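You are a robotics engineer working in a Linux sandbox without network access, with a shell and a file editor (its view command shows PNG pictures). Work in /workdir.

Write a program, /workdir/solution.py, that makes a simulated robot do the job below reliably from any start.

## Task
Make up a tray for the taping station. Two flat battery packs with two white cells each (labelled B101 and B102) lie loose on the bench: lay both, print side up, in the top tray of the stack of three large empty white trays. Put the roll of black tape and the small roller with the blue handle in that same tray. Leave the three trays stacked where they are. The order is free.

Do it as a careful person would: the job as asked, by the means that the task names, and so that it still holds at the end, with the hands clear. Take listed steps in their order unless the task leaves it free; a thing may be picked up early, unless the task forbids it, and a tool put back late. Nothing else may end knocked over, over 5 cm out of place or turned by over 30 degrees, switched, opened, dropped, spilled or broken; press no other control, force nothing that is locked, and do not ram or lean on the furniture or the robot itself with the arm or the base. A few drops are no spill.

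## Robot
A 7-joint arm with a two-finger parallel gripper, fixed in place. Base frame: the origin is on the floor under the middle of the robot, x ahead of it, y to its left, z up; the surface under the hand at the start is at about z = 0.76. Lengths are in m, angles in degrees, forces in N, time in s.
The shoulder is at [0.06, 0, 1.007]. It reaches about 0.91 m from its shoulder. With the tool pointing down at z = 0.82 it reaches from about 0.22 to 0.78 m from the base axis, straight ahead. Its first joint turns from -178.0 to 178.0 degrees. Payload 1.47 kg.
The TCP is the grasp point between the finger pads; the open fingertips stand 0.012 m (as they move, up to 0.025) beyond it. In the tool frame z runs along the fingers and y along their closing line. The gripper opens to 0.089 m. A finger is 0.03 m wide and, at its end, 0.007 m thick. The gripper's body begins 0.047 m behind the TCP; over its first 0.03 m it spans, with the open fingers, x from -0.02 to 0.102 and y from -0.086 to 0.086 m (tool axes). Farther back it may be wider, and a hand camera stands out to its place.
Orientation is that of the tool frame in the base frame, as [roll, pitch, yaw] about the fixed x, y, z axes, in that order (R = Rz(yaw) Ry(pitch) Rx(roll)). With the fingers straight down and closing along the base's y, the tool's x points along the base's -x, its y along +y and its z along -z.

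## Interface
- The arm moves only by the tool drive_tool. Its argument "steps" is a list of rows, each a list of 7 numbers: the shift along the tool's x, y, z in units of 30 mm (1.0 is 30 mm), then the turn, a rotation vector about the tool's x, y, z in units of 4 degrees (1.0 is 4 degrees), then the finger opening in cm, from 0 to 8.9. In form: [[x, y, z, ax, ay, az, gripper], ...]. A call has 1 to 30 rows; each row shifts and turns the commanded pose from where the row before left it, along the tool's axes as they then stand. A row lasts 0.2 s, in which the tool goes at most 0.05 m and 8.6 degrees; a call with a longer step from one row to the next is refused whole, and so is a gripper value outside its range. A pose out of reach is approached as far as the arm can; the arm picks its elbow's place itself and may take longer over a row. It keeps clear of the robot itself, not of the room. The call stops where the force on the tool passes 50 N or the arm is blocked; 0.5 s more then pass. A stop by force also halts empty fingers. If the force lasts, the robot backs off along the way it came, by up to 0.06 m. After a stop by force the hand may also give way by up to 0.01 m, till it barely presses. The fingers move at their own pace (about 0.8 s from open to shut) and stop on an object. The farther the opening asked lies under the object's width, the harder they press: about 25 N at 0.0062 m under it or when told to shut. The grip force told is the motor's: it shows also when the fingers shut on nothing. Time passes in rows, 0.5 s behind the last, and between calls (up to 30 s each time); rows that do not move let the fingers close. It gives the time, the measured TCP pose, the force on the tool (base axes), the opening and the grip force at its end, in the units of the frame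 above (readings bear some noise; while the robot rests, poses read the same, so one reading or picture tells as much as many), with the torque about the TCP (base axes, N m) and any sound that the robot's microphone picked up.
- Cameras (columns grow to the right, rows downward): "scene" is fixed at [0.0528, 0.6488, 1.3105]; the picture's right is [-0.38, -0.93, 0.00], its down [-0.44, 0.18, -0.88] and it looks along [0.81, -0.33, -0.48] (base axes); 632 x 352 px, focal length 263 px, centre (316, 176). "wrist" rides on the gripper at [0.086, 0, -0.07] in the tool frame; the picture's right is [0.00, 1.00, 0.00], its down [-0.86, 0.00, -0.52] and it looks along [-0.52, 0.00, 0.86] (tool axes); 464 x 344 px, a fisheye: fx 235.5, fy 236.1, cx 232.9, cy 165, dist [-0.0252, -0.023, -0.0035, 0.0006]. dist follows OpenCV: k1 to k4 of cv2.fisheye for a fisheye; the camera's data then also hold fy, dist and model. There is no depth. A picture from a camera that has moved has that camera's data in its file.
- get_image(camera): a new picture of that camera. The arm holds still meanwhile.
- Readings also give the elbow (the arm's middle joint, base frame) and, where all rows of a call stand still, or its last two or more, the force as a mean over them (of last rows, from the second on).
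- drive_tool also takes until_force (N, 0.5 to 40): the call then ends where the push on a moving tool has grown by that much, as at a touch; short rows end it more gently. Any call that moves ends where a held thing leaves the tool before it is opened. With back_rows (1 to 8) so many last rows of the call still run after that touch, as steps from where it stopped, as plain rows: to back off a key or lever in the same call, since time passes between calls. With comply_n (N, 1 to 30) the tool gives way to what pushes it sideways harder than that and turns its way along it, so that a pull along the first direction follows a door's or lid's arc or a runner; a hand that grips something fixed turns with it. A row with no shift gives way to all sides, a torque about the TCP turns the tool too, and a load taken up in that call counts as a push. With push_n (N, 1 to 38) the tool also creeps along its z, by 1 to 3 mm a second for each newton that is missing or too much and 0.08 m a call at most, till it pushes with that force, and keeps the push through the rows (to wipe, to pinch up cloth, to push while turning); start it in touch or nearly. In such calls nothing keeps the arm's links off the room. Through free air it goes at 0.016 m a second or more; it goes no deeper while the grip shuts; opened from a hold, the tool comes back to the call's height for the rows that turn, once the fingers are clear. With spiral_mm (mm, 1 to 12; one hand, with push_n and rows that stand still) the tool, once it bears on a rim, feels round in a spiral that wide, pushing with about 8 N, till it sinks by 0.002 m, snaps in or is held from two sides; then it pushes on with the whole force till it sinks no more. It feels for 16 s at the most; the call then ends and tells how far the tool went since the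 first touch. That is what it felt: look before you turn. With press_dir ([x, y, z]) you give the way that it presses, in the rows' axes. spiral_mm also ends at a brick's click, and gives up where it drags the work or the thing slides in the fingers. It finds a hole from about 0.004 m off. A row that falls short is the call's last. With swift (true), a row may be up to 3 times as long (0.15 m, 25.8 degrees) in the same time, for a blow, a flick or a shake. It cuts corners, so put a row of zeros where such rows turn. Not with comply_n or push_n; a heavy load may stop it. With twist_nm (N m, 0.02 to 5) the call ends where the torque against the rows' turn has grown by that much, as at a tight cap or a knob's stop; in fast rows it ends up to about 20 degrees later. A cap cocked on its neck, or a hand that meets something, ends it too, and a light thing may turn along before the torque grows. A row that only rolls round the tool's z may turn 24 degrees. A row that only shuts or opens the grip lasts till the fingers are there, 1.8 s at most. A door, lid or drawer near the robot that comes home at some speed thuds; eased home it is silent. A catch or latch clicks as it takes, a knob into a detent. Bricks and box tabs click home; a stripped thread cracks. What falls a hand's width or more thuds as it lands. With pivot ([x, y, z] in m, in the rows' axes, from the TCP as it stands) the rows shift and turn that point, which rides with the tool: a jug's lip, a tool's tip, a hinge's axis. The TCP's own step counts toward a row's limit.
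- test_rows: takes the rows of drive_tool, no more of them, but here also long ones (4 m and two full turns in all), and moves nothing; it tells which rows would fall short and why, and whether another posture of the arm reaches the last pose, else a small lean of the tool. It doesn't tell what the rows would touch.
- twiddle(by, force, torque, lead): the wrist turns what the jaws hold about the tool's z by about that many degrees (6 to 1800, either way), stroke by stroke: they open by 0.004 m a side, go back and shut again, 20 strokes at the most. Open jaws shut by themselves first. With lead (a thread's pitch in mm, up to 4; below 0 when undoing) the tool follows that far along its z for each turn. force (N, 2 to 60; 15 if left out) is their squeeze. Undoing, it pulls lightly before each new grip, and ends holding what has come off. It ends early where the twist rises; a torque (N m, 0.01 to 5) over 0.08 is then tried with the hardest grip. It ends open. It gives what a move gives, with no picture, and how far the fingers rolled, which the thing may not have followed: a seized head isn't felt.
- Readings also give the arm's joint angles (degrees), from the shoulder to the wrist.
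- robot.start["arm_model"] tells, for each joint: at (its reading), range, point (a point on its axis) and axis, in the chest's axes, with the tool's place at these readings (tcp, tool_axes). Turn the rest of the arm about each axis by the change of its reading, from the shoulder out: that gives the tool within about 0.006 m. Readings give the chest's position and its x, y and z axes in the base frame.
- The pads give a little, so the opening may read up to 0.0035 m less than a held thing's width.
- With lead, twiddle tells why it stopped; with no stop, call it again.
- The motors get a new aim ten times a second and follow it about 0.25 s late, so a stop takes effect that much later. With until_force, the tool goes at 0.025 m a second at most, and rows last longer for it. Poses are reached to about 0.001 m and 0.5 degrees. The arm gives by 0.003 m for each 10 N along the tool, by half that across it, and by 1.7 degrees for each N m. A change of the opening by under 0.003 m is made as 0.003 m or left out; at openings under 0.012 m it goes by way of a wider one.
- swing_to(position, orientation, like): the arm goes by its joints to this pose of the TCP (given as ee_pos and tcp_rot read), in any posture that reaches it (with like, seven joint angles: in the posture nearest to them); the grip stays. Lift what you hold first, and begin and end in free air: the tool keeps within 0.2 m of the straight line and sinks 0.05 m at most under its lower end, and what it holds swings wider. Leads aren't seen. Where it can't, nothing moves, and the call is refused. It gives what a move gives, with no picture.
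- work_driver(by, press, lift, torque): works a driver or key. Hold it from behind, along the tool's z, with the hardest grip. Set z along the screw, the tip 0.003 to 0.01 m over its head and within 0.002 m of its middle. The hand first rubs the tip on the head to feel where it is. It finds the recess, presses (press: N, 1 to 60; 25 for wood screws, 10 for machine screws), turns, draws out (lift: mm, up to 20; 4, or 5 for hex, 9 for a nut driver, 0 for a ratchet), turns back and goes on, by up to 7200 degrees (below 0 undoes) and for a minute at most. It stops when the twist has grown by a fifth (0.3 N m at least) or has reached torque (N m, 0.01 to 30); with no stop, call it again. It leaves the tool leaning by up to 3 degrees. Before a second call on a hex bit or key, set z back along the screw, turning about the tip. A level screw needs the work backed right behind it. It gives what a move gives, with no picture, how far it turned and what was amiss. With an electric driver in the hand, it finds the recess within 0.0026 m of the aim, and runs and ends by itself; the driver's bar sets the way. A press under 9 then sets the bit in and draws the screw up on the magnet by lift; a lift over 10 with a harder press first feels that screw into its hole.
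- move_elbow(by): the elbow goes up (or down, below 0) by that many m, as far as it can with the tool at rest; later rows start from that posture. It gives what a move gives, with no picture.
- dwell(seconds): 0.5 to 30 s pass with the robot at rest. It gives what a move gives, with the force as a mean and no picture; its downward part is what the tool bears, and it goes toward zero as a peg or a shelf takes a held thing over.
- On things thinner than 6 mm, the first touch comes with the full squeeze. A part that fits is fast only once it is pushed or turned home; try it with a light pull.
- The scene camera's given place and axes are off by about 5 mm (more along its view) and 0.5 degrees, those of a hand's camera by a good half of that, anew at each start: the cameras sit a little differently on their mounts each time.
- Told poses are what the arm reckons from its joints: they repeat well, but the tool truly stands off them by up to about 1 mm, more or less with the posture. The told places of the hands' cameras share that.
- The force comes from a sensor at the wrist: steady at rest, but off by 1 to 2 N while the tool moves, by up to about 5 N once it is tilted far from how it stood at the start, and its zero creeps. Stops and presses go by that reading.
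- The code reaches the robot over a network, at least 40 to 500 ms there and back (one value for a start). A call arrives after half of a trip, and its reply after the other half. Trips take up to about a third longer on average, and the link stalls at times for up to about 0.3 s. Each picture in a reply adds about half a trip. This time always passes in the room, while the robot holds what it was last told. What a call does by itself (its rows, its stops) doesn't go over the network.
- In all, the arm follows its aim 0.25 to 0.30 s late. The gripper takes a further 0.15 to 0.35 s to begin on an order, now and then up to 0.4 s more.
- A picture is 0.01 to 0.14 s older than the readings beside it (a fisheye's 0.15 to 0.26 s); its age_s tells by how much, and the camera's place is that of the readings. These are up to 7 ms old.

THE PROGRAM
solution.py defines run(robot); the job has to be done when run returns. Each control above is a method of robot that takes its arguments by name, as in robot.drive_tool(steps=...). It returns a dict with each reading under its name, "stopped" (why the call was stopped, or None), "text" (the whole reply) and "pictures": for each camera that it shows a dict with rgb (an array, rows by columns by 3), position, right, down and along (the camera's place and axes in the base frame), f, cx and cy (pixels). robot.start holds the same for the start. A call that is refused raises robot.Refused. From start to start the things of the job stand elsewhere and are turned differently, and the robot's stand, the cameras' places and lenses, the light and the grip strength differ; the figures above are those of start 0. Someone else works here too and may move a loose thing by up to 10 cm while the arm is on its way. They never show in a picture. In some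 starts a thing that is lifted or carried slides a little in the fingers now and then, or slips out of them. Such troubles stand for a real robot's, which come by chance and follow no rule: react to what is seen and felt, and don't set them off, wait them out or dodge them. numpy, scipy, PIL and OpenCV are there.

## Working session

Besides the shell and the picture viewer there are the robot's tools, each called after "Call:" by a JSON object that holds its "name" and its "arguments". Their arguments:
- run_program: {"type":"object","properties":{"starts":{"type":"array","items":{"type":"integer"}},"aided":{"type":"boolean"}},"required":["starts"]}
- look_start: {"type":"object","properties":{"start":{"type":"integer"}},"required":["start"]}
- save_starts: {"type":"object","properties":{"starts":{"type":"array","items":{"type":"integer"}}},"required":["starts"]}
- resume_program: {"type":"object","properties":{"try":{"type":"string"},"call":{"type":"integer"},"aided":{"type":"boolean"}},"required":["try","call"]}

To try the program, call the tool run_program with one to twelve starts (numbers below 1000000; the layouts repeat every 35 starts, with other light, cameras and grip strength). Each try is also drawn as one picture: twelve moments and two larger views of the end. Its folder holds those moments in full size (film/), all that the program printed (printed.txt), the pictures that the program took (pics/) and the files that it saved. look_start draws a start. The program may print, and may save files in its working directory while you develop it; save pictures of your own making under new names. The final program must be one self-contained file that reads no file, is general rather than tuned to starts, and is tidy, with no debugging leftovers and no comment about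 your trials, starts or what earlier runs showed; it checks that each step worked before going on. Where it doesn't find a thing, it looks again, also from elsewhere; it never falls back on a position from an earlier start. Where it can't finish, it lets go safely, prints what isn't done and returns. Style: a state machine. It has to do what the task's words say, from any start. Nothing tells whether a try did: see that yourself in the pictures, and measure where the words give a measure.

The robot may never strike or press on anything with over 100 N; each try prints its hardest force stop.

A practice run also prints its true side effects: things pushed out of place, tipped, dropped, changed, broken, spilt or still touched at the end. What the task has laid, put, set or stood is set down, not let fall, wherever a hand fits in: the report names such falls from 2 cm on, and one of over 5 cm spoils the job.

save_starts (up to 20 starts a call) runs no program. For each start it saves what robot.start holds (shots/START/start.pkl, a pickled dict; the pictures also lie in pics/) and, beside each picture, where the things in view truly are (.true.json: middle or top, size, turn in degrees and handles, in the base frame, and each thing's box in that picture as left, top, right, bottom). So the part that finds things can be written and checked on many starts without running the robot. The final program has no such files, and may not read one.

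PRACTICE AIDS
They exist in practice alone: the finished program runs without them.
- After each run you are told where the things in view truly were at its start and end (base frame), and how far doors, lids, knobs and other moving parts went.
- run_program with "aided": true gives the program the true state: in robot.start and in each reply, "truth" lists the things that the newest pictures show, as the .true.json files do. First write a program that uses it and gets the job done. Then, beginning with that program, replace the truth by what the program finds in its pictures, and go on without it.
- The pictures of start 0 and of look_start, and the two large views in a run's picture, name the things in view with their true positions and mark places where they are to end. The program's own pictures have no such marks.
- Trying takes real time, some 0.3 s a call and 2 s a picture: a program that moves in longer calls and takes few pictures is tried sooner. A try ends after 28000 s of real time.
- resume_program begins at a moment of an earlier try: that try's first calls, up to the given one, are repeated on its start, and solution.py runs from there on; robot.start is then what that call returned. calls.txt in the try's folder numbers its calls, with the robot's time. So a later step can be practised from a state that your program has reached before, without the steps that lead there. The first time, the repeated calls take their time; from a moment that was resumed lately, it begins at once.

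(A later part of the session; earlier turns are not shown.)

```bash
cd /workdir && wc -l p1_base.py p2_vision.py p3_push.py p4_job.py dbg.py && cat p1_base.py
```

```text
  370 p1_base.py
  276 p2_vision.py
  182 p3_push.py
  417 p4_job.py
   63 dbg.py
 1308 total
"""Make up a tray: two battery packs, a roll of tape and a roller go into the top tray.

The tape and the roller are gripped from above. A pack is wider than the jaws, so it is
pushed round and part way over the bench's edge, taken by its faces, stood on its far edge
in a pocket of the tray and let down on the lower finger.

Lengths are in m and angles in radians. The bench frame has its origin on the front edge,
before the tray's middle: u runs to the right, v away from the robot, and z up from the top.
"""
from collections import Counter
from dataclasses import dataclass
from enum import Enum, auto

import cv2
import numpy as np
from scipy import ndimage
from scipy.optimize import least_squares, minimize
from scipy.spatial.transform import Rotation

rad = np.radians
RIGHT, AWAY, UP = np.eye(3)

NOMINAL_TOP = 0.76
FULLY_OPEN = 0.089
FINGER_HALF_WIDTH = 0.015
FINGER_THICKNESS = 0.0063
MAST = np.array([-0.105, 0.17, 0.0])
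CAMERA_MOUNT = np.array([0.086, 0.0, -0.07])


class Setback(Exception):
    """A step did not work; the state machine decides what to try next."""


class Dropped(Setback):
    """The held thing has left the fingers."""


# ---------------------------------------------------------------- geometry

def unit(vector):
    vector = np.asarray(vector, float)
    return vector / np.linalg.norm(vector)


def wrap(angle, period=2 * np.pi):
    return (angle + period / 2) % period - period / 2


def heading(azimuth):
    return np.array([np.cos(azimuth), np.sin(azimuth), 0.0])


def azimuth_of(vector):
    return float(np.arctan2(vector[1], vector[0]))


def spin(angle):
    """Rotation about the vertical."""
    c, s = np.cos(angle), np.sin(angle)
    return np.array([[c, -s, 0.0], [s, c, 0.0], [0.0, 0.0, 1.0]])


def turn(rotation_vector):
    return Rotation.from_rotvec(rotation_vector).as_matrix()


def turn_vector(matrix):
    return Rotation.from_matrix(matrix).as_rotvec()


def at_height(point, z):
    return np.array([point[0], point[1], z])


def from_above(azimuth, lean=0.0):
    """Tool axes with a level closing line; fingers and camera lean out towards the azimuth."""
    x = heading(azimuth) * np.cos(lean) + UP * np.sin(lean)
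    z = heading(azimuth) * np.sin(lean) - UP * np.cos(lean)
    return np.column_stack([x, np.cross(z, x), z])


def from_side(azimuth, dip, side):
    """Tool axes with one finger over the other; side 1 has the camera on the left."""
    z = heading(azimuth) * np.cos(dip) - UP * np.sin(dip)
    y = side * (heading(azimuth) * np.sin(dip) + UP * np.cos(dip))
    return np.column_stack([np.cross(y, z), y, z])


def tip_length(opening):
    """How far the fingertips stand beyond the TCP."""
    return float(np.interp(opening, [0.0, 0.02, 0.04, 0.06, 0.08, 0.089],
                           [0.0245, 0.0253, 0.0243, 0.0213, 0.0157, 0.012]))


# ---------------------------------------------------------------- the arm

class Kinematics:
    """The arm's own model, used to choose postures and the ways between them."""

    EASE = np.array([0.0, 0.0, 1.0, 0.0, 0.5, 0.0, 0.0])
    WRIST_SEEDS = rad([(0, 45), (0, -30), (-90, 80), (90, 80)])

    def __init__(self, start):
        model = start["arm_model"]
        chest, origin = np.array(start["chest axes"]).T, np.array(start["chest position"])
        self.zero = rad(model["at"])
        self.low, self.high = rad(model["range"]).T
        self.points = np.array(model["point"]) @ chest.T + origin
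        self.axes = np.array([unit(chest @ axis) for axis in model["axis"]])
        self.skews = [np.cross(np.eye(3), axis) for axis in self.axes]
        self.tcp = chest @ model["tcp"] + origin
        self.tool = turn(turn_vector(chest @ np.array(model["tool_axes"]).T))
        self.shoulder = self.points[0]
        elbow, wrist = self.points[[3, 5]]
        self.stretch = np.linalg.norm(elbow - self.shoulder) + np.linalg.norm(wrist - elbow)
        self.wrist_offset = np.linalg.norm(np.cross(self.tcp - wrist, self.tool[:, 2]))
        self.hand_length = (self.tcp - wrist) @ self.tool[:, 2]

    def forward(self, joints):
        """The TCP's place and axes, its Jacobian and the places of the joints."""
        axes, shift = np.eye(3), np.zeros(3)
        places, directions = [], []
        for point, axis, skew, angle in zip(self.points, self.axes, self.skews, joints - self.zero):
            places.append(axes @ point + shift)
            directions.append(axes @ axis)
            axes = axes @ (np.eye(3) + np.sin(angle) * skew + (1 - np.cos(angle)) * skew @ skew)
            shift = places[-1] - axes @ point
        place, places, directions = axes @ self.tcp + shift, np.array(places), np.array(directions)
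        jacobian = np.vstack([np.cross(directions, place - places).T, directions.T])
        return place, axes @ self.tool, jacobian, places

    def spare_reach(self, place, axes):
        """By how much the arm is short of being stretched out at this pose."""
        flange = place - self.hand_length * axes[:, 2] - self.shoulder
        along = flange @ axes[:, 2]
        across = np.sqrt(max(flange @ flange - along ** 2, 0.0))
        return self.stretch - np.hypot(along, across - self.wrist_offset)

    def mast_gap(self, places):
        """The forearm's point nearest to the mast, and the level vector from the mast to it."""
        elbow, wrist = places[[3, 5]]
        level = at_height(wrist - elbow, 0.0)
        point = elbow + (wrist - elbow) * np.clip((MAST - elbow) @ level / (level @ level + 1e-9), 0, 1)
        return point, at_height(point - MAST, 0.0)

    def strain(self, joints, jacobian, places):
        """Residuals that keep the elbow up, the joints off their limits and the arm off the mast; their slopes."""
        over = joints - np.clip(joints, self.low + 0.3, self.high - 0.3)
        point, gap = self.mast_gap(places)
        close = min(np.linalg.norm(gap) - 0.17, 0.0)
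        widening = (np.arange(7) < 4) * (np.cross(jacobian[3:].T, point - places) @ unit(gap)) if close else np.zeros(7)
        slopes = np.vstack([np.diag(self.EASE), np.diag(6.0 * (over != 0)), 30 * widening])
        return np.concatenate([self.EASE * joints, 6.0 * over, [30 * close]]), slopes

    def solve(self, place, axes, seed, relax=25):
        """A posture for the pose near the seed, eased for some steps; None if there is none."""
        joints = np.array(seed, float)
        for step in range(relax + 30):
            here, here_axes, jacobian, places = self.forward(joints)
            strain, slopes = self.strain(joints, jacobian, places)
            jacobian[3:] *= 0.3
            error = np.concatenate([place - here, 0.3 * turn_vector(axes @ here_axes.T)])
            if step >= relax and np.linalg.norm(error) < 3e-4:
                free = np.linalg.norm(self.mast_gap(places)[1]) > 0.12
                return joints if free and self.low[6] + 0.08 < joints[6] < self.high[6] - 0.08 else None
            weight = 1e-4 * (step < relax)
            damping = (2e-5 + weight + 0.1 * error @ error) * np.eye(7)
            change = np.linalg.solve(jacobian.T @ jacobian + weight * slopes.T @ slopes + damping,
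                                     jacobian.T @ error - weight * slopes.T @ strain)
            joints += change / max(1.0, np.abs(change).max() / 0.5)
            joints[:6] = np.clip(joints[:6], self.low[:6] + 0.08, self.high[:6] - 0.08)
            joints[6] = wrap(joints[6])
        return None

    def postures(self, place, axes):
        """Postures for the pose as (cost, joints), the easiest first."""
        bearing = azimuth_of(place - self.hand_length * axes[:, 2] - self.shoulder)
        found = []
        for roll, bend in self.WRIST_SEEDS:
            seed = np.array([min(bearing, 1.5), 0.5, 0.0, 1.9, roll, bend, 0.0])
            rest = self.forward(seed)[1].T @ axes
            seed[6] = np.arctan2(rest[1, 0] - rest[0, 1], rest[0, 0] + rest[1, 1])
            joints = self.solve(place, axes, seed)
            if joints is not None and self.forward(joints)[3][3, 2] > self.shoulder[2] - 0.02:
                if all(np.abs(joints - other).max() > 0.3 for _, other in found):
                    found.append((float(np.sum(self.strain(joints, *self.forward(joints)[2:])[0] ** 2)), joints))
        return sorted(found, key=lambda entry: entry[0])

    def track(self, first, last, poses, stiffness):
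        """Smooth postures along the poses; stiffness weighs tilts about the tool's x, y, z."""
        count = len(poses)
        path = np.linspace(first, last, count + 2)
        bends = 2 * np.eye(count) - np.eye(count, k=1) - np.eye(count, k=-1)
        for _ in range(30):
            matrix = np.kron(bends, np.eye(7)) + 0.1 * np.eye(7 * count)
            pull = path[:-2] - 2 * path[1:-1] + path[2:]
            for i, (place, axes) in enumerate(poses):
                here, here_axes, jacobian, places = self.forward(path[i + 1])
                weights = np.diag(stiffness) @ axes.T
                strain, slopes = self.strain(path[i + 1], jacobian, places)
                rows = np.vstack([60 * jacobian[:3], weights @ jacobian[3:], 0.2 * slopes])
                error = np.concatenate([60 * (place - here),
                                        weights @ turn_vector(axes @ here_axes.T), -0.2 * strain])
                matrix[7 * i:7 * i + 7, 7 * i:7 * i + 7] += rows.T @ rows
                pull[i] += rows.T @ error
            change = np.linalg.solve(matrix, pull.ravel()).reshape(count, 7)
            path[1:-1] += change / max(1.0, np.abs(change).max() / 0.25)
            path[1:-1] = np.clip(path[1:-1], self.low + 0.06, self.high - 0.06)
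            if np.abs(change).max() < 0.005:
                break
        return path

    def thin_out(self, path, tolerance):
        """The postures of a path that straight joint moves need to stay within the tolerance."""
        def marks(joints):
            place, axes, _, _ = self.forward(joints)
            return place + 0.08 * np.vstack([np.zeros(3), axes.T])

        wanted = [marks(joints) for joints in path]
        kept, i = [], 0
        while i < len(path) - 1:
            j = len(path) - 1
            while j > i + 1 and any(np.abs(marks(joints) - wanted[i + k]).max() > tolerance for k, joints
                                    in enumerate(np.linspace(path[i], path[j], j - i + 1))):
                j -= 1
            kept.append(path[j])
            i = j
        return kept


class Arm:
    """Moves in the bench frame, each checked against the readings."""

    def __init__(self, robot):
        self.robot = robot
        self.model = Kinematics(robot.start)
        self.origin, self.frame = NOMINAL_TOP * UP, np.eye(3)
        self.grip = min(robot.start["opening"], FULLY_OPEN)
        self.least_hold = None
        self._read(robot.start)

    def _read(self, reply):
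        self.joints = rad(reply["joint angles"])
        self.opening = reply["opening"]
        self.force = self.frame.T @ reply["ft_force"]
        self.measured = self.frame.T @ (np.array(reply["ee_pos"]) - self.origin)
        self.place = self.measured
        self.axes = self.frame.T @ Rotation.from_euler("xyz", reply["tcp_rot"], degrees=True).as_matrix()
        stopped = reply["stopped"] or ""
        if self.least_hold is not None and self.opening < self.least_hold:
            self.least_hold = None
            raise Dropped("it slipped out of the fingers")
        return stopped

    def _call(self, control, **arguments):
        try:
            return self._read(control(**arguments))
        except self.robot.Refused as refusal:
            raise Setback(f"a move was refused: {refusal}") from refusal

    def move_frame(self, origin, angle):
        """Put the frame's origin at a point of the present frame and turn it by the angle."""
        self.origin, self.frame = self.origin + self.frame @ origin, self.frame @ spin(angle)
        self.place, self.axes = spin(-angle) @ (self.place - origin), spin(-angle) @ self.axes

    def in_base(self, place, axes):
        return self.origin + self.frame @ place, self.frame @ axes

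    def in_bench(self, place, axes):
        return self.frame.T @ (place - self.origin), self.frame.T @ axes

    @property
    def shoulder(self):
        return self.frame.T @ (self.model.shoulder - self.origin)

    def bearing(self, place):
        return azimuth_of(place[:2] - self.shoulder[:2])

    def spare_reach(self, place, axes):
        return self.model.spare_reach(*self.in_base(place, axes))

    def postures(self, place, axes):
        return self.model.postures(*self.in_base(place, axes))

    def posture_for(self, pose, then=(), nearness=0.03):
        """An easy posture for the pose, near the present one, from which the further poses can be followed."""
        options = sorted(self.postures(*pose),
                         key=lambda option: option[0] + nearness * np.sum((option[1] - self.joints) ** 2))
        if not options:
            raise Setback("the pose is out of reach")
        return next((joints for _, joints in options if self.follow(joints, then) is not None), options[0][1])

    def follow(self, joints, poses):
        """The posture that the arm drifts into along the poses; None if it can't keep to them."""
        for pose in poses:
            before, joints = joints, self.model.solve(*self.in_base(*pose), joints, relax=0)
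            if joints is None or np.abs(joints - before).max() > 1.2:
                return None
        return joints

    def _rows(self, poses, step, swivel):
        rows, reached = [], []
        place, axes = self.place, self.axes
        for goal, goal_axes in poses:
            twist = turn_vector(axes.T @ goal_axes)
            count = int(max(1, np.ceil(np.linalg.norm(goal - place) / step),
                            np.ceil(np.linalg.norm(twist) / swivel)))
            shift = (goal - place) / count
            for _ in range(count):
                row = [*(axes.T @ shift / 0.03), *(twist / count / rad(4)), min(100 * self.grip, 8.9)]
                rows.append([float(value) for value in row])
                place, axes = place + shift, axes @ turn(twist / count)
                reached.append((place, axes))
        return rows, reached

    def can_glide(self, poses):
        rows, _ = self._rows(poses, 0.03, rad(15))
        return "fall short" not in self.robot.test_rows(steps=rows[:30])["text"]

    def glide(self, poses, step=0.025, swivel=rad(7), touch=None):
        """Go through the poses on straight lines. True if a touch of that force ended it."""
        rows, reached = self._rows(poses, step, swivel)
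        options = {} if touch is None else {"until_force": touch}
        for first in range(0, len(rows), 30):
            axes_before = self.axes
            stopped = self._call(self.robot.drive_tool, steps=rows[first:first + 30], **options)
            place, axes = reached[first:first + 30][-1]
            if "as much as was asked" in stopped:
                if np.allclose(axes, axes_before, atol=1e-6):
                    self.axes = axes
                return True
            if stopped or np.linalg.norm(self.measured - place) > 0.006:
                raise Setback(f"the hand did not get there ({stopped or 'it fell short'})")
            self.place, self.axes = place, axes
        return False

    def shift(self, by, **options):
        return self.glide([(self.place + by, self.axes)], **options)

        if abs(opening - self.grip) > 1e-4 or abs(opening - self.opening) > 0.003:
            self.grip = opening
            place, axes = self.place, self.axes
            rows, _ = self._rows([(place, axes)] * 3, 1.0, 1.0)
            if not self._call(self.robot.drive_tool, steps=rows):
                self.place, self.axes = place, axes

    def swing(self, joints, via=(), stiffness=(0.2, 0.2, 0.0), tolerance=0.045):
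        """Go to the posture by the joints, the TCP keeping to straight lines through the via points."""
        goal, goal_axes = self.in_bench(*self.model.forward(joints)[:2])
        corners = np.array([self.place, *via, goal])
        lengths = np.concatenate([[0], np.cumsum(np.linalg.norm(np.diff(corners, axis=0), axis=1) + 1e-6)])
        twist = turn_vector(self.axes.T @ goal_axes)
        poses = []
        for share in np.linspace(0, 1, 16)[1:-1]:
            place = np.array([np.interp(share * lengths[-1], lengths, column) for column in corners.T])
            poses.append(self.in_base(place, self.axes @ turn(share * twist)))
        path = self.model.track(self.joints, joints, poses, stiffness)
        for posture in self.model.thin_out(path, tolerance):
            place, axes = self.model.forward(posture)[:2]
            pose = {"position": place.tolist(),
                    "orientation": Rotation.from_matrix(axes).as_euler("xyz", degrees=True).tolist()}
            try:
                stopped = self._read(self.robot.swing_to(**pose, like=np.degrees(posture).tolist()))
            except self.robot.Refused:
                stopped = self._call(self.robot.swing_to, **pose)
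            if stopped:
                raise Setback(f"the swing was stopped ({stopped})")
            self.place, self.axes = self.in_bench(place, axes)
```

```bash
cd /workdir && cat p2_vision.py
```

```text
# ---------------------------------------------------------------- the things and how they look

GREY = np.array([1, 1, 1], np.float32) / 3
WARMTH = np.array([1, 0, -1], np.float32)
REDNESS = np.array([1, -1, 0], np.float32)

TRAY_FLOOR = 0.029
TRAY_RIM = 0.043
POCKET_HALF = (0.130, 0.089)
POCKET_OFFSET = 0.0933
LEAD_MIDDLE = (0.074, 0.061)
LEAD_HALF = (0.007, 0.014)
FINGER_CORNERS = np.array([(0.015, 0.051, 0.0), (0.015, 0.051, 0.012), (0.015, 0.0445, 0.012),
                           (-0.015, 0.0445, 0.012), (-0.015, 0.0445, -0.02)])


def within(x, y, half_x, half_y):
    return (np.abs(x) < half_x) & (np.abs(y) < half_y)


def tray_pattern(x, y, _):
    """The white rim against the dark top."""
    return np.select([within(x, y, 0.136, 0.188), within(x, y, 0.16, 0.212)], [1.0, 0.0], np.nan)


def pack_pattern(x, y, on_white):
    """Two white cells in a dark frame; the glossy strip by the lead is left out."""
    return np.select([within(x - 0.051, y - 0.04, 0.034, 0.009),
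                      within(np.abs(x) - 0.0497, y + 0.005, 0.0392, 0.041),
                      within(x, y, 0.0935, 0.0475),
                      within(x, y, 0.103, 0.057) & (on_white | (y < 0.0475))],
                     [np.nan, 1.0, 0.0, 0.9 * on_white], np.nan)


def tape_pattern(x, y, _):
    """The tan core."""
    radius = np.hypot(x, y)
    return np.select([np.abs(radius - 0.0187) < 0.0024, radius < 0.03], [1.0, 0.0], np.nan)


def roller_pattern(x, y, _):
    """The blue handle and the orange wheel."""
    return np.select([within(x + 0.028, y, 0.041, 0.008), within(x - 0.065, y, 0.013, 0.0115),
                      within(x - 0.004, y, 0.08, 0.017)], [-1.0, 1.4, 0.0], np.nan)


@dataclass(frozen=True, eq=False)
class Kind:
    """A thing's outline, and its pattern: in which colour mix, how high, how fine, how alike."""
    half: tuple
    rounding: float
    pattern: object
    channel: object
    height: float
    pitch: float
    turns: object
    likeness: float
    contrast: float


TRAY = Kind((0.1425, 0.195), 0.0, tray_pattern, GREY, TRAY_RIM, 0.01, rad(range(0, 180, 6)), 0.65, 0.25)
PACK = Kind((0.095, 0.0475), 0.0, pack_pattern, GREY, 0.0055, 0.004, rad(range(0, 360, 6)), 0.7, 0.2)
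TAPE = Kind((0.031, 0.031), 0.031, tape_pattern, WARMTH, 0.019, 0.0016, [0.0], 0.55, 0.04)
ROLLER = Kind((0.078, 0.016), 0.0, roller_pattern, WARMTH, 0.011, 0.004, rad(range(0, 360, 8)), 0.75, 0.1)


@dataclass(frozen=True, eq=False)
class Outline:
    """A rectangle with rounded corners, lying level."""
    middle: np.ndarray
    yaw: float
    half: tuple
    rounding: float = 0.0

    def point(self, x, y, z=0.0):
        return self.middle + np.stack(np.broadcast_arrays(x, y, z), axis=-1) @ spin(self.yaw).T

    def part(self, middle, half, z=0.0):
        return Outline(self.point(*middle, z), self.yaw, half)

    def distance(self, points):
        """From the points to the outline, seen from above; below zero inside."""
        own = (points[..., :2] - self.middle[:2]) @ spin(self.yaw)[:2, :2]
        x, y = np.moveaxis(np.abs(own) - self.half + self.rounding, -1, 0)
        return np.hypot(np.maximum(x, 0), np.maximum(y, 0)) + np.minimum(np.maximum(x, y), 0) - self.rounding

    def border(self):
        """Points all round the outline."""
        ring = np.array([(x, y) for x in np.linspace(-1, 1, 5) for y in np.linspace(-1, 1, 5)
                         if max(abs(x), abs(y)) == 1])
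        outward = ring / np.linalg.norm(ring, axis=1, keepdims=True)
        return self.point(*(ring * (np.array(self.half) - self.rounding) + self.rounding * outward).T)


def clearance(points, outlines):
    return np.min([np.ones(points.shape[:-1])] + [outline.distance(points) for outline in outlines], axis=0)


def lattice(half, pitch):
    return np.meshgrid(*[pitch * np.arange(-np.ceil(reach / pitch), np.ceil(reach / pitch) + 1) for reach in half])


def compare(total, seen, picture, used, pattern):
    """Correlation and contrast of a picture against a pattern, and the share of it in sight."""
    count = np.maximum(total(seen, used), 1.0)
    picture_mean, pattern_mean = total(picture, used) / count, total(seen, pattern) / count
    both = total(picture, pattern) / count - picture_mean * pattern_mean
    picture_spread = np.maximum(total(picture ** 2, used) / count - picture_mean ** 2, 1e-4)
    pattern_spread = np.maximum(total(seen, pattern ** 2) / count - pattern_mean ** 2, 0.05)
    return both / np.sqrt(picture_spread * pattern_spread), both / pattern_spread, count / used.sum()


def masked(values):
    return np.isfinite(values).astype(np.float32), np.nan_to_num(values).astype(np.float32)


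# ---------------------------------------------------------------- seeing

class View:
    """A picture of the hand camera, read at points of the bench frame."""

    FIELD = 1.05

    def __init__(self, picture, arm, offset, white):
        axes = np.column_stack([picture["right"], picture["down"], picture["along"]])
        place, self.axes = arm.in_bench(np.array(picture["position"]), axes)
        self.place = place + arm.axes @ offset
        self.lens, self.white = picture, white
        self.whole = (picture["rgb"] / white).astype(np.float32)
        hand = np.zeros(self.whole.shape[:2], np.uint8)
        inner, tip = arm.opening / 2 - 0.004, tip_length(arm.opening) + 0.003
        finger = [(x, y, z) for x in (-0.019, 0.019)
                  for y, z in [(inner, tip), (inner + 0.016, tip), (inner, -0.03), (inner + 0.03, -0.03)]]
        body = [(x, y, z) for x, z in [(0.016, -0.022), (-0.03, -0.06)] for y in (0.0, 0.03, 0.06, 0.1)]
        for corners in (finger, body):
            for side in (1, -1):
                pixels = self.project(arm.place + (np.array(corners) * [1, side, 1]) @ arm.axes.T)[0]
                cv2.fillConvexPoly(hand, cv2.convexHull(pixels.astype(np.int32)), 1)
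        self.clear = np.where(hand[..., None], np.float32(np.nan), self.whole)

    def project(self, points):
        """The pixels of the points and their angles off the fisheye's axis."""
        lens, local = self.lens, (points - self.place) @ self.axes
        across = np.hypot(local[..., 0], local[..., 1]) + 1e-9
        angle = np.arctan2(across, local[..., 2])
        scale = angle * np.polyval([*lens["dist"][::-1], 1.0], angle ** 2) / across
        return local[..., :2] * scale[..., None] * [lens["f"], lens["fy"]] + [lens["cx"], lens["cy"]], angle

    def colours(self, points, with_hand=False):
        """The colours at a grid of points; NaN where a point is out of sight."""
        pixels, angle = self.project(points)
        pixels[angle > self.FIELD] = -10
        return cv2.remap(self.whole if with_hand else self.clear, pixels.astype(np.float32), None,
                         cv2.INTER_LINEAR, borderValue=(np.nan,) * 3)

    def patch(self, outline, pitch):
        return self.colours(outline.point(*lattice(outline.half, pitch)))

    def darkening(self, points, directions, reach, pitch, with_hand=False):
        """How far from each point, along its direction, the picture darkens most, and how steeply."""
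        steps = np.arange(-reach, reach, pitch)
        grey = self.colours(points[:, None] + steps[:, None] * directions[:, None], with_hand) @ GREY
        slope = np.nan_to_num(ndimage.gaussian_filter1d(grey, 3.0, order=1, mode="nearest"))
        return steps[slope.argmin(axis=1)], -slope.min(axis=1)

    def find(self, kind, area, in_sight=0.8):
        """The things of a kind with their middles in the area and lying at its height, best first."""
        on_white = bool(area.middle[2] > TRAY_FLOOR / 2)
        x, y = lattice([np.hypot(*kind.half) * 1.12 - 0.5 * kind.rounding] * 2, kind.pitch)
        points = area.point(*lattice(np.array(area.half) + x.max(), kind.pitch), kind.height)
        plan = masked(self.colours(points) @ kind.channel)
        scores = []
        for yaw in kind.turns:
            c, s = np.cos(yaw), np.sin(yaw)
            likeness, contrast, share = compare(lambda a, b: cv2.matchTemplate(a, b, cv2.TM_CCORR), *plan,
                                                *masked(kind.pattern(c * x + s * y, c * y - s * x, on_white)))
            scores.append(likeness * (share > in_sight) * (contrast > 0.7 * kind.contrast))
        best, turns = np.max(scores, axis=0), np.argmax(scores, axis=0)
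        middles = points[len(x) // 2:, len(x) // 2:][:best.shape[0], :best.shape[1]] - kind.height * UP
        found = []
        for _ in range(4):
            peak = np.unravel_index(best.argmax(), best.shape)
            if best[peak] < 0.8 * kind.likeness:
                break
            guess = Outline(middles[peak], area.yaw + kind.turns[turns[peak]], kind.half, kind.rounding)
            best[guess.distance(middles) < min(kind.half)] = 0
            thing, likeness, contrast, _ = self._refine(kind, guess, on_white)
            if likeness > kind.likeness and contrast > kind.contrast:
                found.append(self._lead_side(thing) if kind is PACK and not on_white else thing)
        return found

    def misses(self, kind, thing):
        """Whether enough of the thing's place is in sight to tell that it lies there no longer."""
        seen, likeness, _, share = self._refine(kind, thing, False)
        return share > 0.45 and (likeness < 0.8 * kind.likeness or np.linalg.norm(seen.middle - thing.middle) > 0.007)

    def clutter(self, known):
        """Outlines of the other bright or orange things on the bench."""
        pitch = 0.005
        points = Outline(np.array([self.place[0], 0.22, 0.0]), 0.0, (0.6, 0.2)).point(*lattice((0.6, 0.2), pitch))
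        plan = np.nan_to_num(self.colours(points))
        mask = ((plan @ GREY > 0.55) | (plan @ WARMTH > 0.25)) & (clearance(points, known) > 0.01)
        mask = cv2.morphologyEx(mask.astype(np.uint8), cv2.MORPH_CLOSE, np.ones((3, 3)))
        outlines = []
        for contour in cv2.findContours(mask, cv2.RETR_EXTERNAL, cv2.CHAIN_APPROX_SIMPLE)[0]:
            middle, size, angle = cv2.minAreaRect(contour)
            if min(size) * pitch > 0.06 and cv2.contourArea(contour) > 0.4 * np.prod(size):
                outlines.append(Outline(points[0, 0] + pitch * at_height(middle, 0.0), rad(angle), pitch * np.array(size) / 2))
        return outlines

    def _refine(self, kind, guess, on_white):
        pitch, size = kind.pitch / 4, np.hypot(*kind.half)
        x, y = lattice(np.array(kind.half) * 1.2, pitch)
        pattern = masked(kind.pattern(x, y, on_white))
        plan = self.patch(guess.part((0, 0), np.array(kind.half) * 1.2 + 16 * pitch, kind.height), pitch) @ kind.channel

        def rate(change):
            rotation = spin(change[2] * pitch / size)[:2, :2]
            shift = change[:2] + np.array(plan.shape[::-1]) // 2 - rotation @ (np.array(x.shape[::-1]) // 2)
            cut = cv2.warpAffine(plan, np.column_stack([rotation, shift]), x.shape[::-1],
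                                 flags=cv2.INTER_LINEAR | cv2.WARP_INVERSE_MAP, borderValue=np.nan)
            return compare(np.vdot, *masked(cut), *pattern)

        simplex = np.vstack([np.zeros(3), 2 * np.eye(3)])
        change = minimize(lambda change: -rate(change)[0], np.zeros(3), method="Nelder-Mead",
                          options={"initial_simplex": simplex, "xatol": 0.1, "fatol": 1e-3}).x
        thing = Outline(guess.point(*change[:2] * pitch), guess.yaw + change[2] * pitch / size,
                        kind.half, kind.rounding)
        return thing, *rate(change)

    def _lead_side(self, pack):
        """The cells look alike either way round: the red lead and the printed codes tell which it is."""
        def evidence(way):
            def spread(middle, half, channel, low, high):
                values = self.patch(way.part(middle, half, PACK.height), 0.001) @ channel
                if np.isfinite(values).mean() < 0.7:
                    return np.nan
                return np.nanpercentile(values, high) - np.nanpercentile(values, low)

            return np.array([3 * spread((0.074, 0.054), (0.014, 0.006), REDNESS, 30, 92),
                             spread((-0.075, -0.034), (0.008, 0.007), GREY, 10, 90),
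                             spread((0.024, -0.034), (0.008, 0.007), GREY, 10, 90)])

        turned = Outline(pack.point(0.0, -0.01), pack.yaw + np.pi, pack.half)
        return max(pack, turned, key=lambda way: np.nansum(evidence(way) - [0.12, 0.06, 0.06]))

    def camera_offset(self, arm):
        """How far the camera sits off its told place, from the open fingers' outline against white."""
        points, inward = [], []
        for side in (1, -1):
            corners = arm.place + (FINGER_CORNERS * [1, side, 1]) @ arm.axes.T
            for first, last in zip(corners, corners[1:]):
                for point in np.linspace(first, last, 9)[2:-2]:
                    normal = unit(np.cross(last - first, point - self.place))
                    points.append(point)
                    inward.append(normal * np.sign(normal @ (corners.mean(axis=0) - point)))
        inward = np.array(inward)
        gaps, _ = self.darkening(np.array(points), inward, 0.006, 0.0001, with_hand=True)
        fit = least_squares(lambda offset: inward @ offset + gaps, np.zeros(3), loss="soft_l1", f_scale=3e-4, gtol=1e-14)
        return arm.axes.T @ fit.x

    def front_edge(self, near, far):
        """The line where the light floor gives way to the dark top, as its v at u = 0 and its angle."""
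        u = self.place[0] + np.arange(-0.6, 0.6, 0.012)
        points = np.column_stack([u, np.full_like(u, (near + far) / 2), np.zeros_like(u)])
        gaps, steepness = self.darkening(points, np.tile(AWAY, (len(u), 1)), (far - near) / 2, 0.0007)
        u, v = u[steepness > 0.008], (points[:, 1] + gaps)[steepness > 0.008]
        lines = [np.abs(v - v[i] - slope * (u - u[i])) < 0.003
                 for i in range(len(u)) for slope in np.arange(-0.2, 0.2, 0.005)]
        on_line = max(lines, key=np.sum, default=np.zeros(0))
        if on_line.sum() < 20:
            raise Setback("the bench's edge is not in sight")
        slope, intercept = np.polyfit(u[on_line], v[on_line], 1)
        return intercept, np.arctan(slope)
```

```bash
cd /workdir && cat p3_push.py
```

```text
# ---------------------------------------------------------------- planning

SPARE_REACH = 0.01
LEANS = rad([0, 15, 30, 45, 55])
OVERHANG = 0.029
EDGE_OPENING = 0.03
RAKE_OPENING = 0.06
LANDING_GAP = 0.012


def standing(foot, azimuth, lean, opening):
    """The pose from above in which the fingertips' lowest edge is at the foot."""
    axes = from_above(azimuth, lean)
    return foot - axes @ [-FINGER_HALF_WIDTH, 0.0, tip_length(opening)], axes


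def astride(point, azimuth, lean, width):
    """The pose from above in which the pads hold a low thing at this point of the surface."""
    heel = FINGER_HALF_WIDTH * (1 - lean / rad(45))
    return standing(point - heel * heading(azimuth) + 0.002 * UP, azimuth, lean, width)


def raised(pose, by):
    return pose[0] + by * UP, pose[1]


def finger_marks(point, azimuth, opening):
    """Points that outline both fingers, seen from above."""
    return np.array([point + x * heading(azimuth) + side * (opening / 2 + y) * heading(azimuth + np.pi / 2)
                     for x, y in [(-0.015, 0.007), (0.0, 0.014), (0.015, 0.007)] for side in (1, -1)])


def edge_pose(arm, point, azimuth):
    """The level pose with the fingertips at a point of the bench's edge, the camera outward."""
    axes = from_side(azimuth, 0.0, 1 if point[0] < arm.shoulder[0] else -1)
    return at_height(point, PACK.height / 2) - tip_length(EDGE_OPENING) * axes[:, 2], axes


def as_point(number):
    return np.stack([number.real, number.imag, np.zeros(np.shape(number))], axis=-1)


class PushPlanner:
    """Finds strokes that bring a pack over the edge, lead first. Places and turns are complex numbers."""

    GYRATION = 0.085
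    SLANT = rad(18)
    SQUARE = rad(8)
    FAR_LEAN = rad(45)
    PITCH = 0.005
    BEAM = 100

    def __init__(self, arm, obstacles, aside):
        self.arm = arm
        self.shoulder = complex(*arm.shoulder[:2])
        u, v = lattice((1.2, 0.5), self.PITCH)
        self.corner = complex(u[0, 0], v[0, 0])
        self.room_map = clearance(as_point(u + 1j * v), obstacles)
        self.upright_reach, self.leaning_reach = self._reach(0.0), self._reach(self.FAR_LEAN)
        self.aside = aside
        long, short = PACK.half
        contacts = [(x - 1j * short, 1j) for x in (-0.074, -0.04, 0.0, 0.04, 0.074)]
        contacts += [(x + 1j * short, -1j) for x in (-0.074, -0.04, 0.0, 0.04)]
        contacts += [(side * long + 1j * y, -side) for side in (1, -1) for y in (-0.027, 0.0, 0.027)]
        strokes = [(*contact, slant) for contact in contacts for slant in (0.0, self.SLANT, -self.SLANT)]
        contact, self.normal, slant = np.array(strokes).T[..., None]
        force = self.normal * np.exp(1j * slant)
        rate = (contact.conj() * force).imag / self.GYRATION ** 2
        travel = 0.015 * np.arange(11) / np.abs(force + 1j * rate * contact)
        self.slants = np.abs(slant[:, 0])
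        self.turns = np.exp(1j * rate * travel)
        self.shifts = force * travel * np.exp(0.5j * rate * travel) * np.sinc(rate * travel / (2 * np.pi))
        self.fingers = self.shifts + self.turns * (contact - FINGER_THICKNESS * self.normal)
        self.fingers[:, :1] -= LANDING_GAP * self.normal
        border = Outline(np.zeros(3), 0.0, PACK.half).border() @ [1, 1j, 0]
        self.border = np.append(border, complex(*np.add(LEAD_MIDDLE, LEAD_HALF)))

    def _reach(self, lean):
        under = at_height(self.arm.shoulder, 0.0)
        return max(radius for radius in np.arange(0.4, 1.0, 0.01)
                   if self.arm.spare_reach(*standing(under + radius * RIGHT, 0.0, lean, 0.0)) > SPARE_REACH)

    def _room(self, places):
        cell = (places - self.corner) / self.PITCH + 0.5 + 0.5j
        rows, columns = self.room_map.shape
        return self.room_map[np.clip(cell.imag.astype(int), 0, rows - 1), np.clip(cell.real.astype(int), 0, columns - 1)]

    def _pack_room(self, places, turns):
        return self._room(places[..., None] + turns[..., None] * self.border).min(axis=-1)

    def _off_lane(self, places):
        """How far the places are from where the level hand fits beside the robot's stand."""
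        aside = np.abs(places.real - self.arm.base[0])
        return np.maximum(self.aside - aside, np.abs(places.real - self.shoulder.real) - 0.56)

    def _lined_up(self, places, turns, slack=0.0):
        """Whether one straight pull with two fingers brings the pack over the edge from there."""
        landing = places + 1j * (PACK.half[1] + LANDING_GAP)
        good = (np.abs(np.angle(-turns)) < self.SQUARE) & (self._off_lane(places) < slack)
        good &= places.imag > PACK.half[1] - OVERHANG
        for i in np.flatnonzero(good):
            lane = np.linspace(places[i], places[i].real + 0.02j, 5)
            good[i] = (self._pack_room(lane, np.full(5, turns[i])).min() > 0.015 - slack
                       and self._room(landing[i] + np.array([0.045, -0.045]) + [[0], [0.03j]]).min() > 0.012 - slack
                       and self._rake_lean(landing[i], slack) is not None)
        return good

    def _rake_lean(self, landing, slack):
        for lean in LEANS[:-1]:
            pose = standing(as_point(landing), np.pi / 2, lean, RAKE_OPENING)
            if self.arm.spare_reach(*pose) > 2 * SPARE_REACH - slack:
                return lean
        return None

    def can_take(self, pack, edge):
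        overhang = edge - pack.point(0.0, PACK.half[1])[1]
        return (overhang > OVERHANG - 0.007 and abs(wrap(pack.yaw - np.pi)) < 1.3 * self.SQUARE
                and self._off_lane(complex(*pack.middle[:2])) < 0.02)

    def next_stroke(self, pack, edge):
        """The next stroke's opening, its poses from the landing on, and where it should leave the pack."""
        place, facing = np.array([complex(*pack.middle[:2])]), np.exp([1j * pack.yaw])
        if self._lined_up(place, facing, slack=0.01)[0]:
            landing = place[0] + 1j * (PACK.half[1] + LANDING_GAP)
            lean = self._rake_lean(landing, 0.01)
            end = landing.real + 1j * (edge - OVERHANG + 2 * PACK.half[1] + 0.0045 * np.tan(lean))
            poses = [standing(as_point(foot), np.pi / 2, lean, RAKE_OPENING) for foot in (landing, end)]
            return RAKE_OPENING, poses, Outline(as_point(end - 1j * PACK.half[1]), np.pi, PACK.half)
        for margin in (0.015, 0.003):
            stroke = self._search(place, facing, margin)
            if stroke is not None:
                after = Outline(as_point(place[0] + facing[0] * self.shifts[tuple(stroke)]),
                                pack.yaw + np.angle(self.turns[tuple(stroke)]), PACK.half)
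                return 0.0, self._poses(place[0], facing[0], *stroke), after
        raise Setback("no way to push the pack to the edge")

    def _poses(self, place, facing, contact, length):
        feet = as_point(place + facing * self.fingers[contact, :length + 1])
        bearing = self.arm.bearing(feet.mean(axis=0))
        if np.abs(feet @ [1, 1j, 0] - self.shoulder).max() > self.upright_reach:
            return [standing(foot, bearing, self.FAR_LEAN, 0.0) for foot in feet]
        along = np.unwrap(np.angle(1j * facing * self.normal[contact] * self.turns[contact, :length + 1]))
        along += wrap(along.mean() - bearing, np.pi) + bearing - along.mean()
        return [standing(foot - FINGER_HALF_WIDTH * heading(azimuth), azimuth, 0.0, 0.0)
                for foot, azimuth in zip(feet, along)]

    def _search(self, places, turns, margin):
        """Beam search over strokes; gives the contact and the length of the best plan's first one."""
        costs, firsts = np.zeros(1), None
        for _ in range(9):
            start, facing = places[:, None, None], turns[:, None, None]
            places, turns = start + facing * self.shifts, facing * self.turns
            fingers = start + facing * self.fingers
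            across = 1j * FINGER_HALF_WIDTH * turns * self.normal
            room, radius = self._pack_room(places, turns), np.abs(fingers - self.shoulder)
            good = room > np.minimum(margin, room[..., :1] - self.PITCH / 2)
            good &= places.imag > np.minimum(0.045, start.imag - 0.001)
            good &= np.minimum(self._room(fingers + across), self._room(fingers - across)) > margin + 0.008
            good &= (radius < self.leaning_reach) & (fingers[..., :1].imag > 0.008)
            good = np.logical_and.accumulate(good, axis=-1)
            good[..., 0] = False
            parent, contact, length = np.nonzero(good)
            leaning = np.maximum.accumulate(radius, axis=-1)[good] > self.upright_reach
            places, turns = places[good], turns[good]
            costs = (costs[parent] + 0.03 * length + 0.3 * leaning + self.slants[contact]
                     + 10 * np.maximum(0.03 - room[good], 0) + 10 * np.maximum(0.08 - places.imag, 0))
            firsts = np.column_stack([contact, length]) if firsts is None else firsts[parent]
            askew = np.abs(np.angle(-turns))
            order = np.argsort(costs + 2 * askew + 12 * np.maximum(self._off_lane(places) + 0.015, 0)
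                               + 6 * np.maximum(np.abs(places + 0.06j - self.shoulder) - self.upright_reach, 0))
            cells = np.column_stack([places.real / 0.02, places.imag / 0.02, np.angle(-turns) / 0.15]).round()
            kept = order[np.sort(np.unique(cells[order], axis=0, return_index=True)[1])]
            places, turns, costs, firsts = places[kept], turns[kept], costs[kept], firsts[kept]
            done = self._lined_up(places, turns)
            if done.any():
                return firsts[done.argmax()]
            if not len(kept):
                break
            places, turns = places[:self.BEAM], turns[:self.BEAM]
        return None
```

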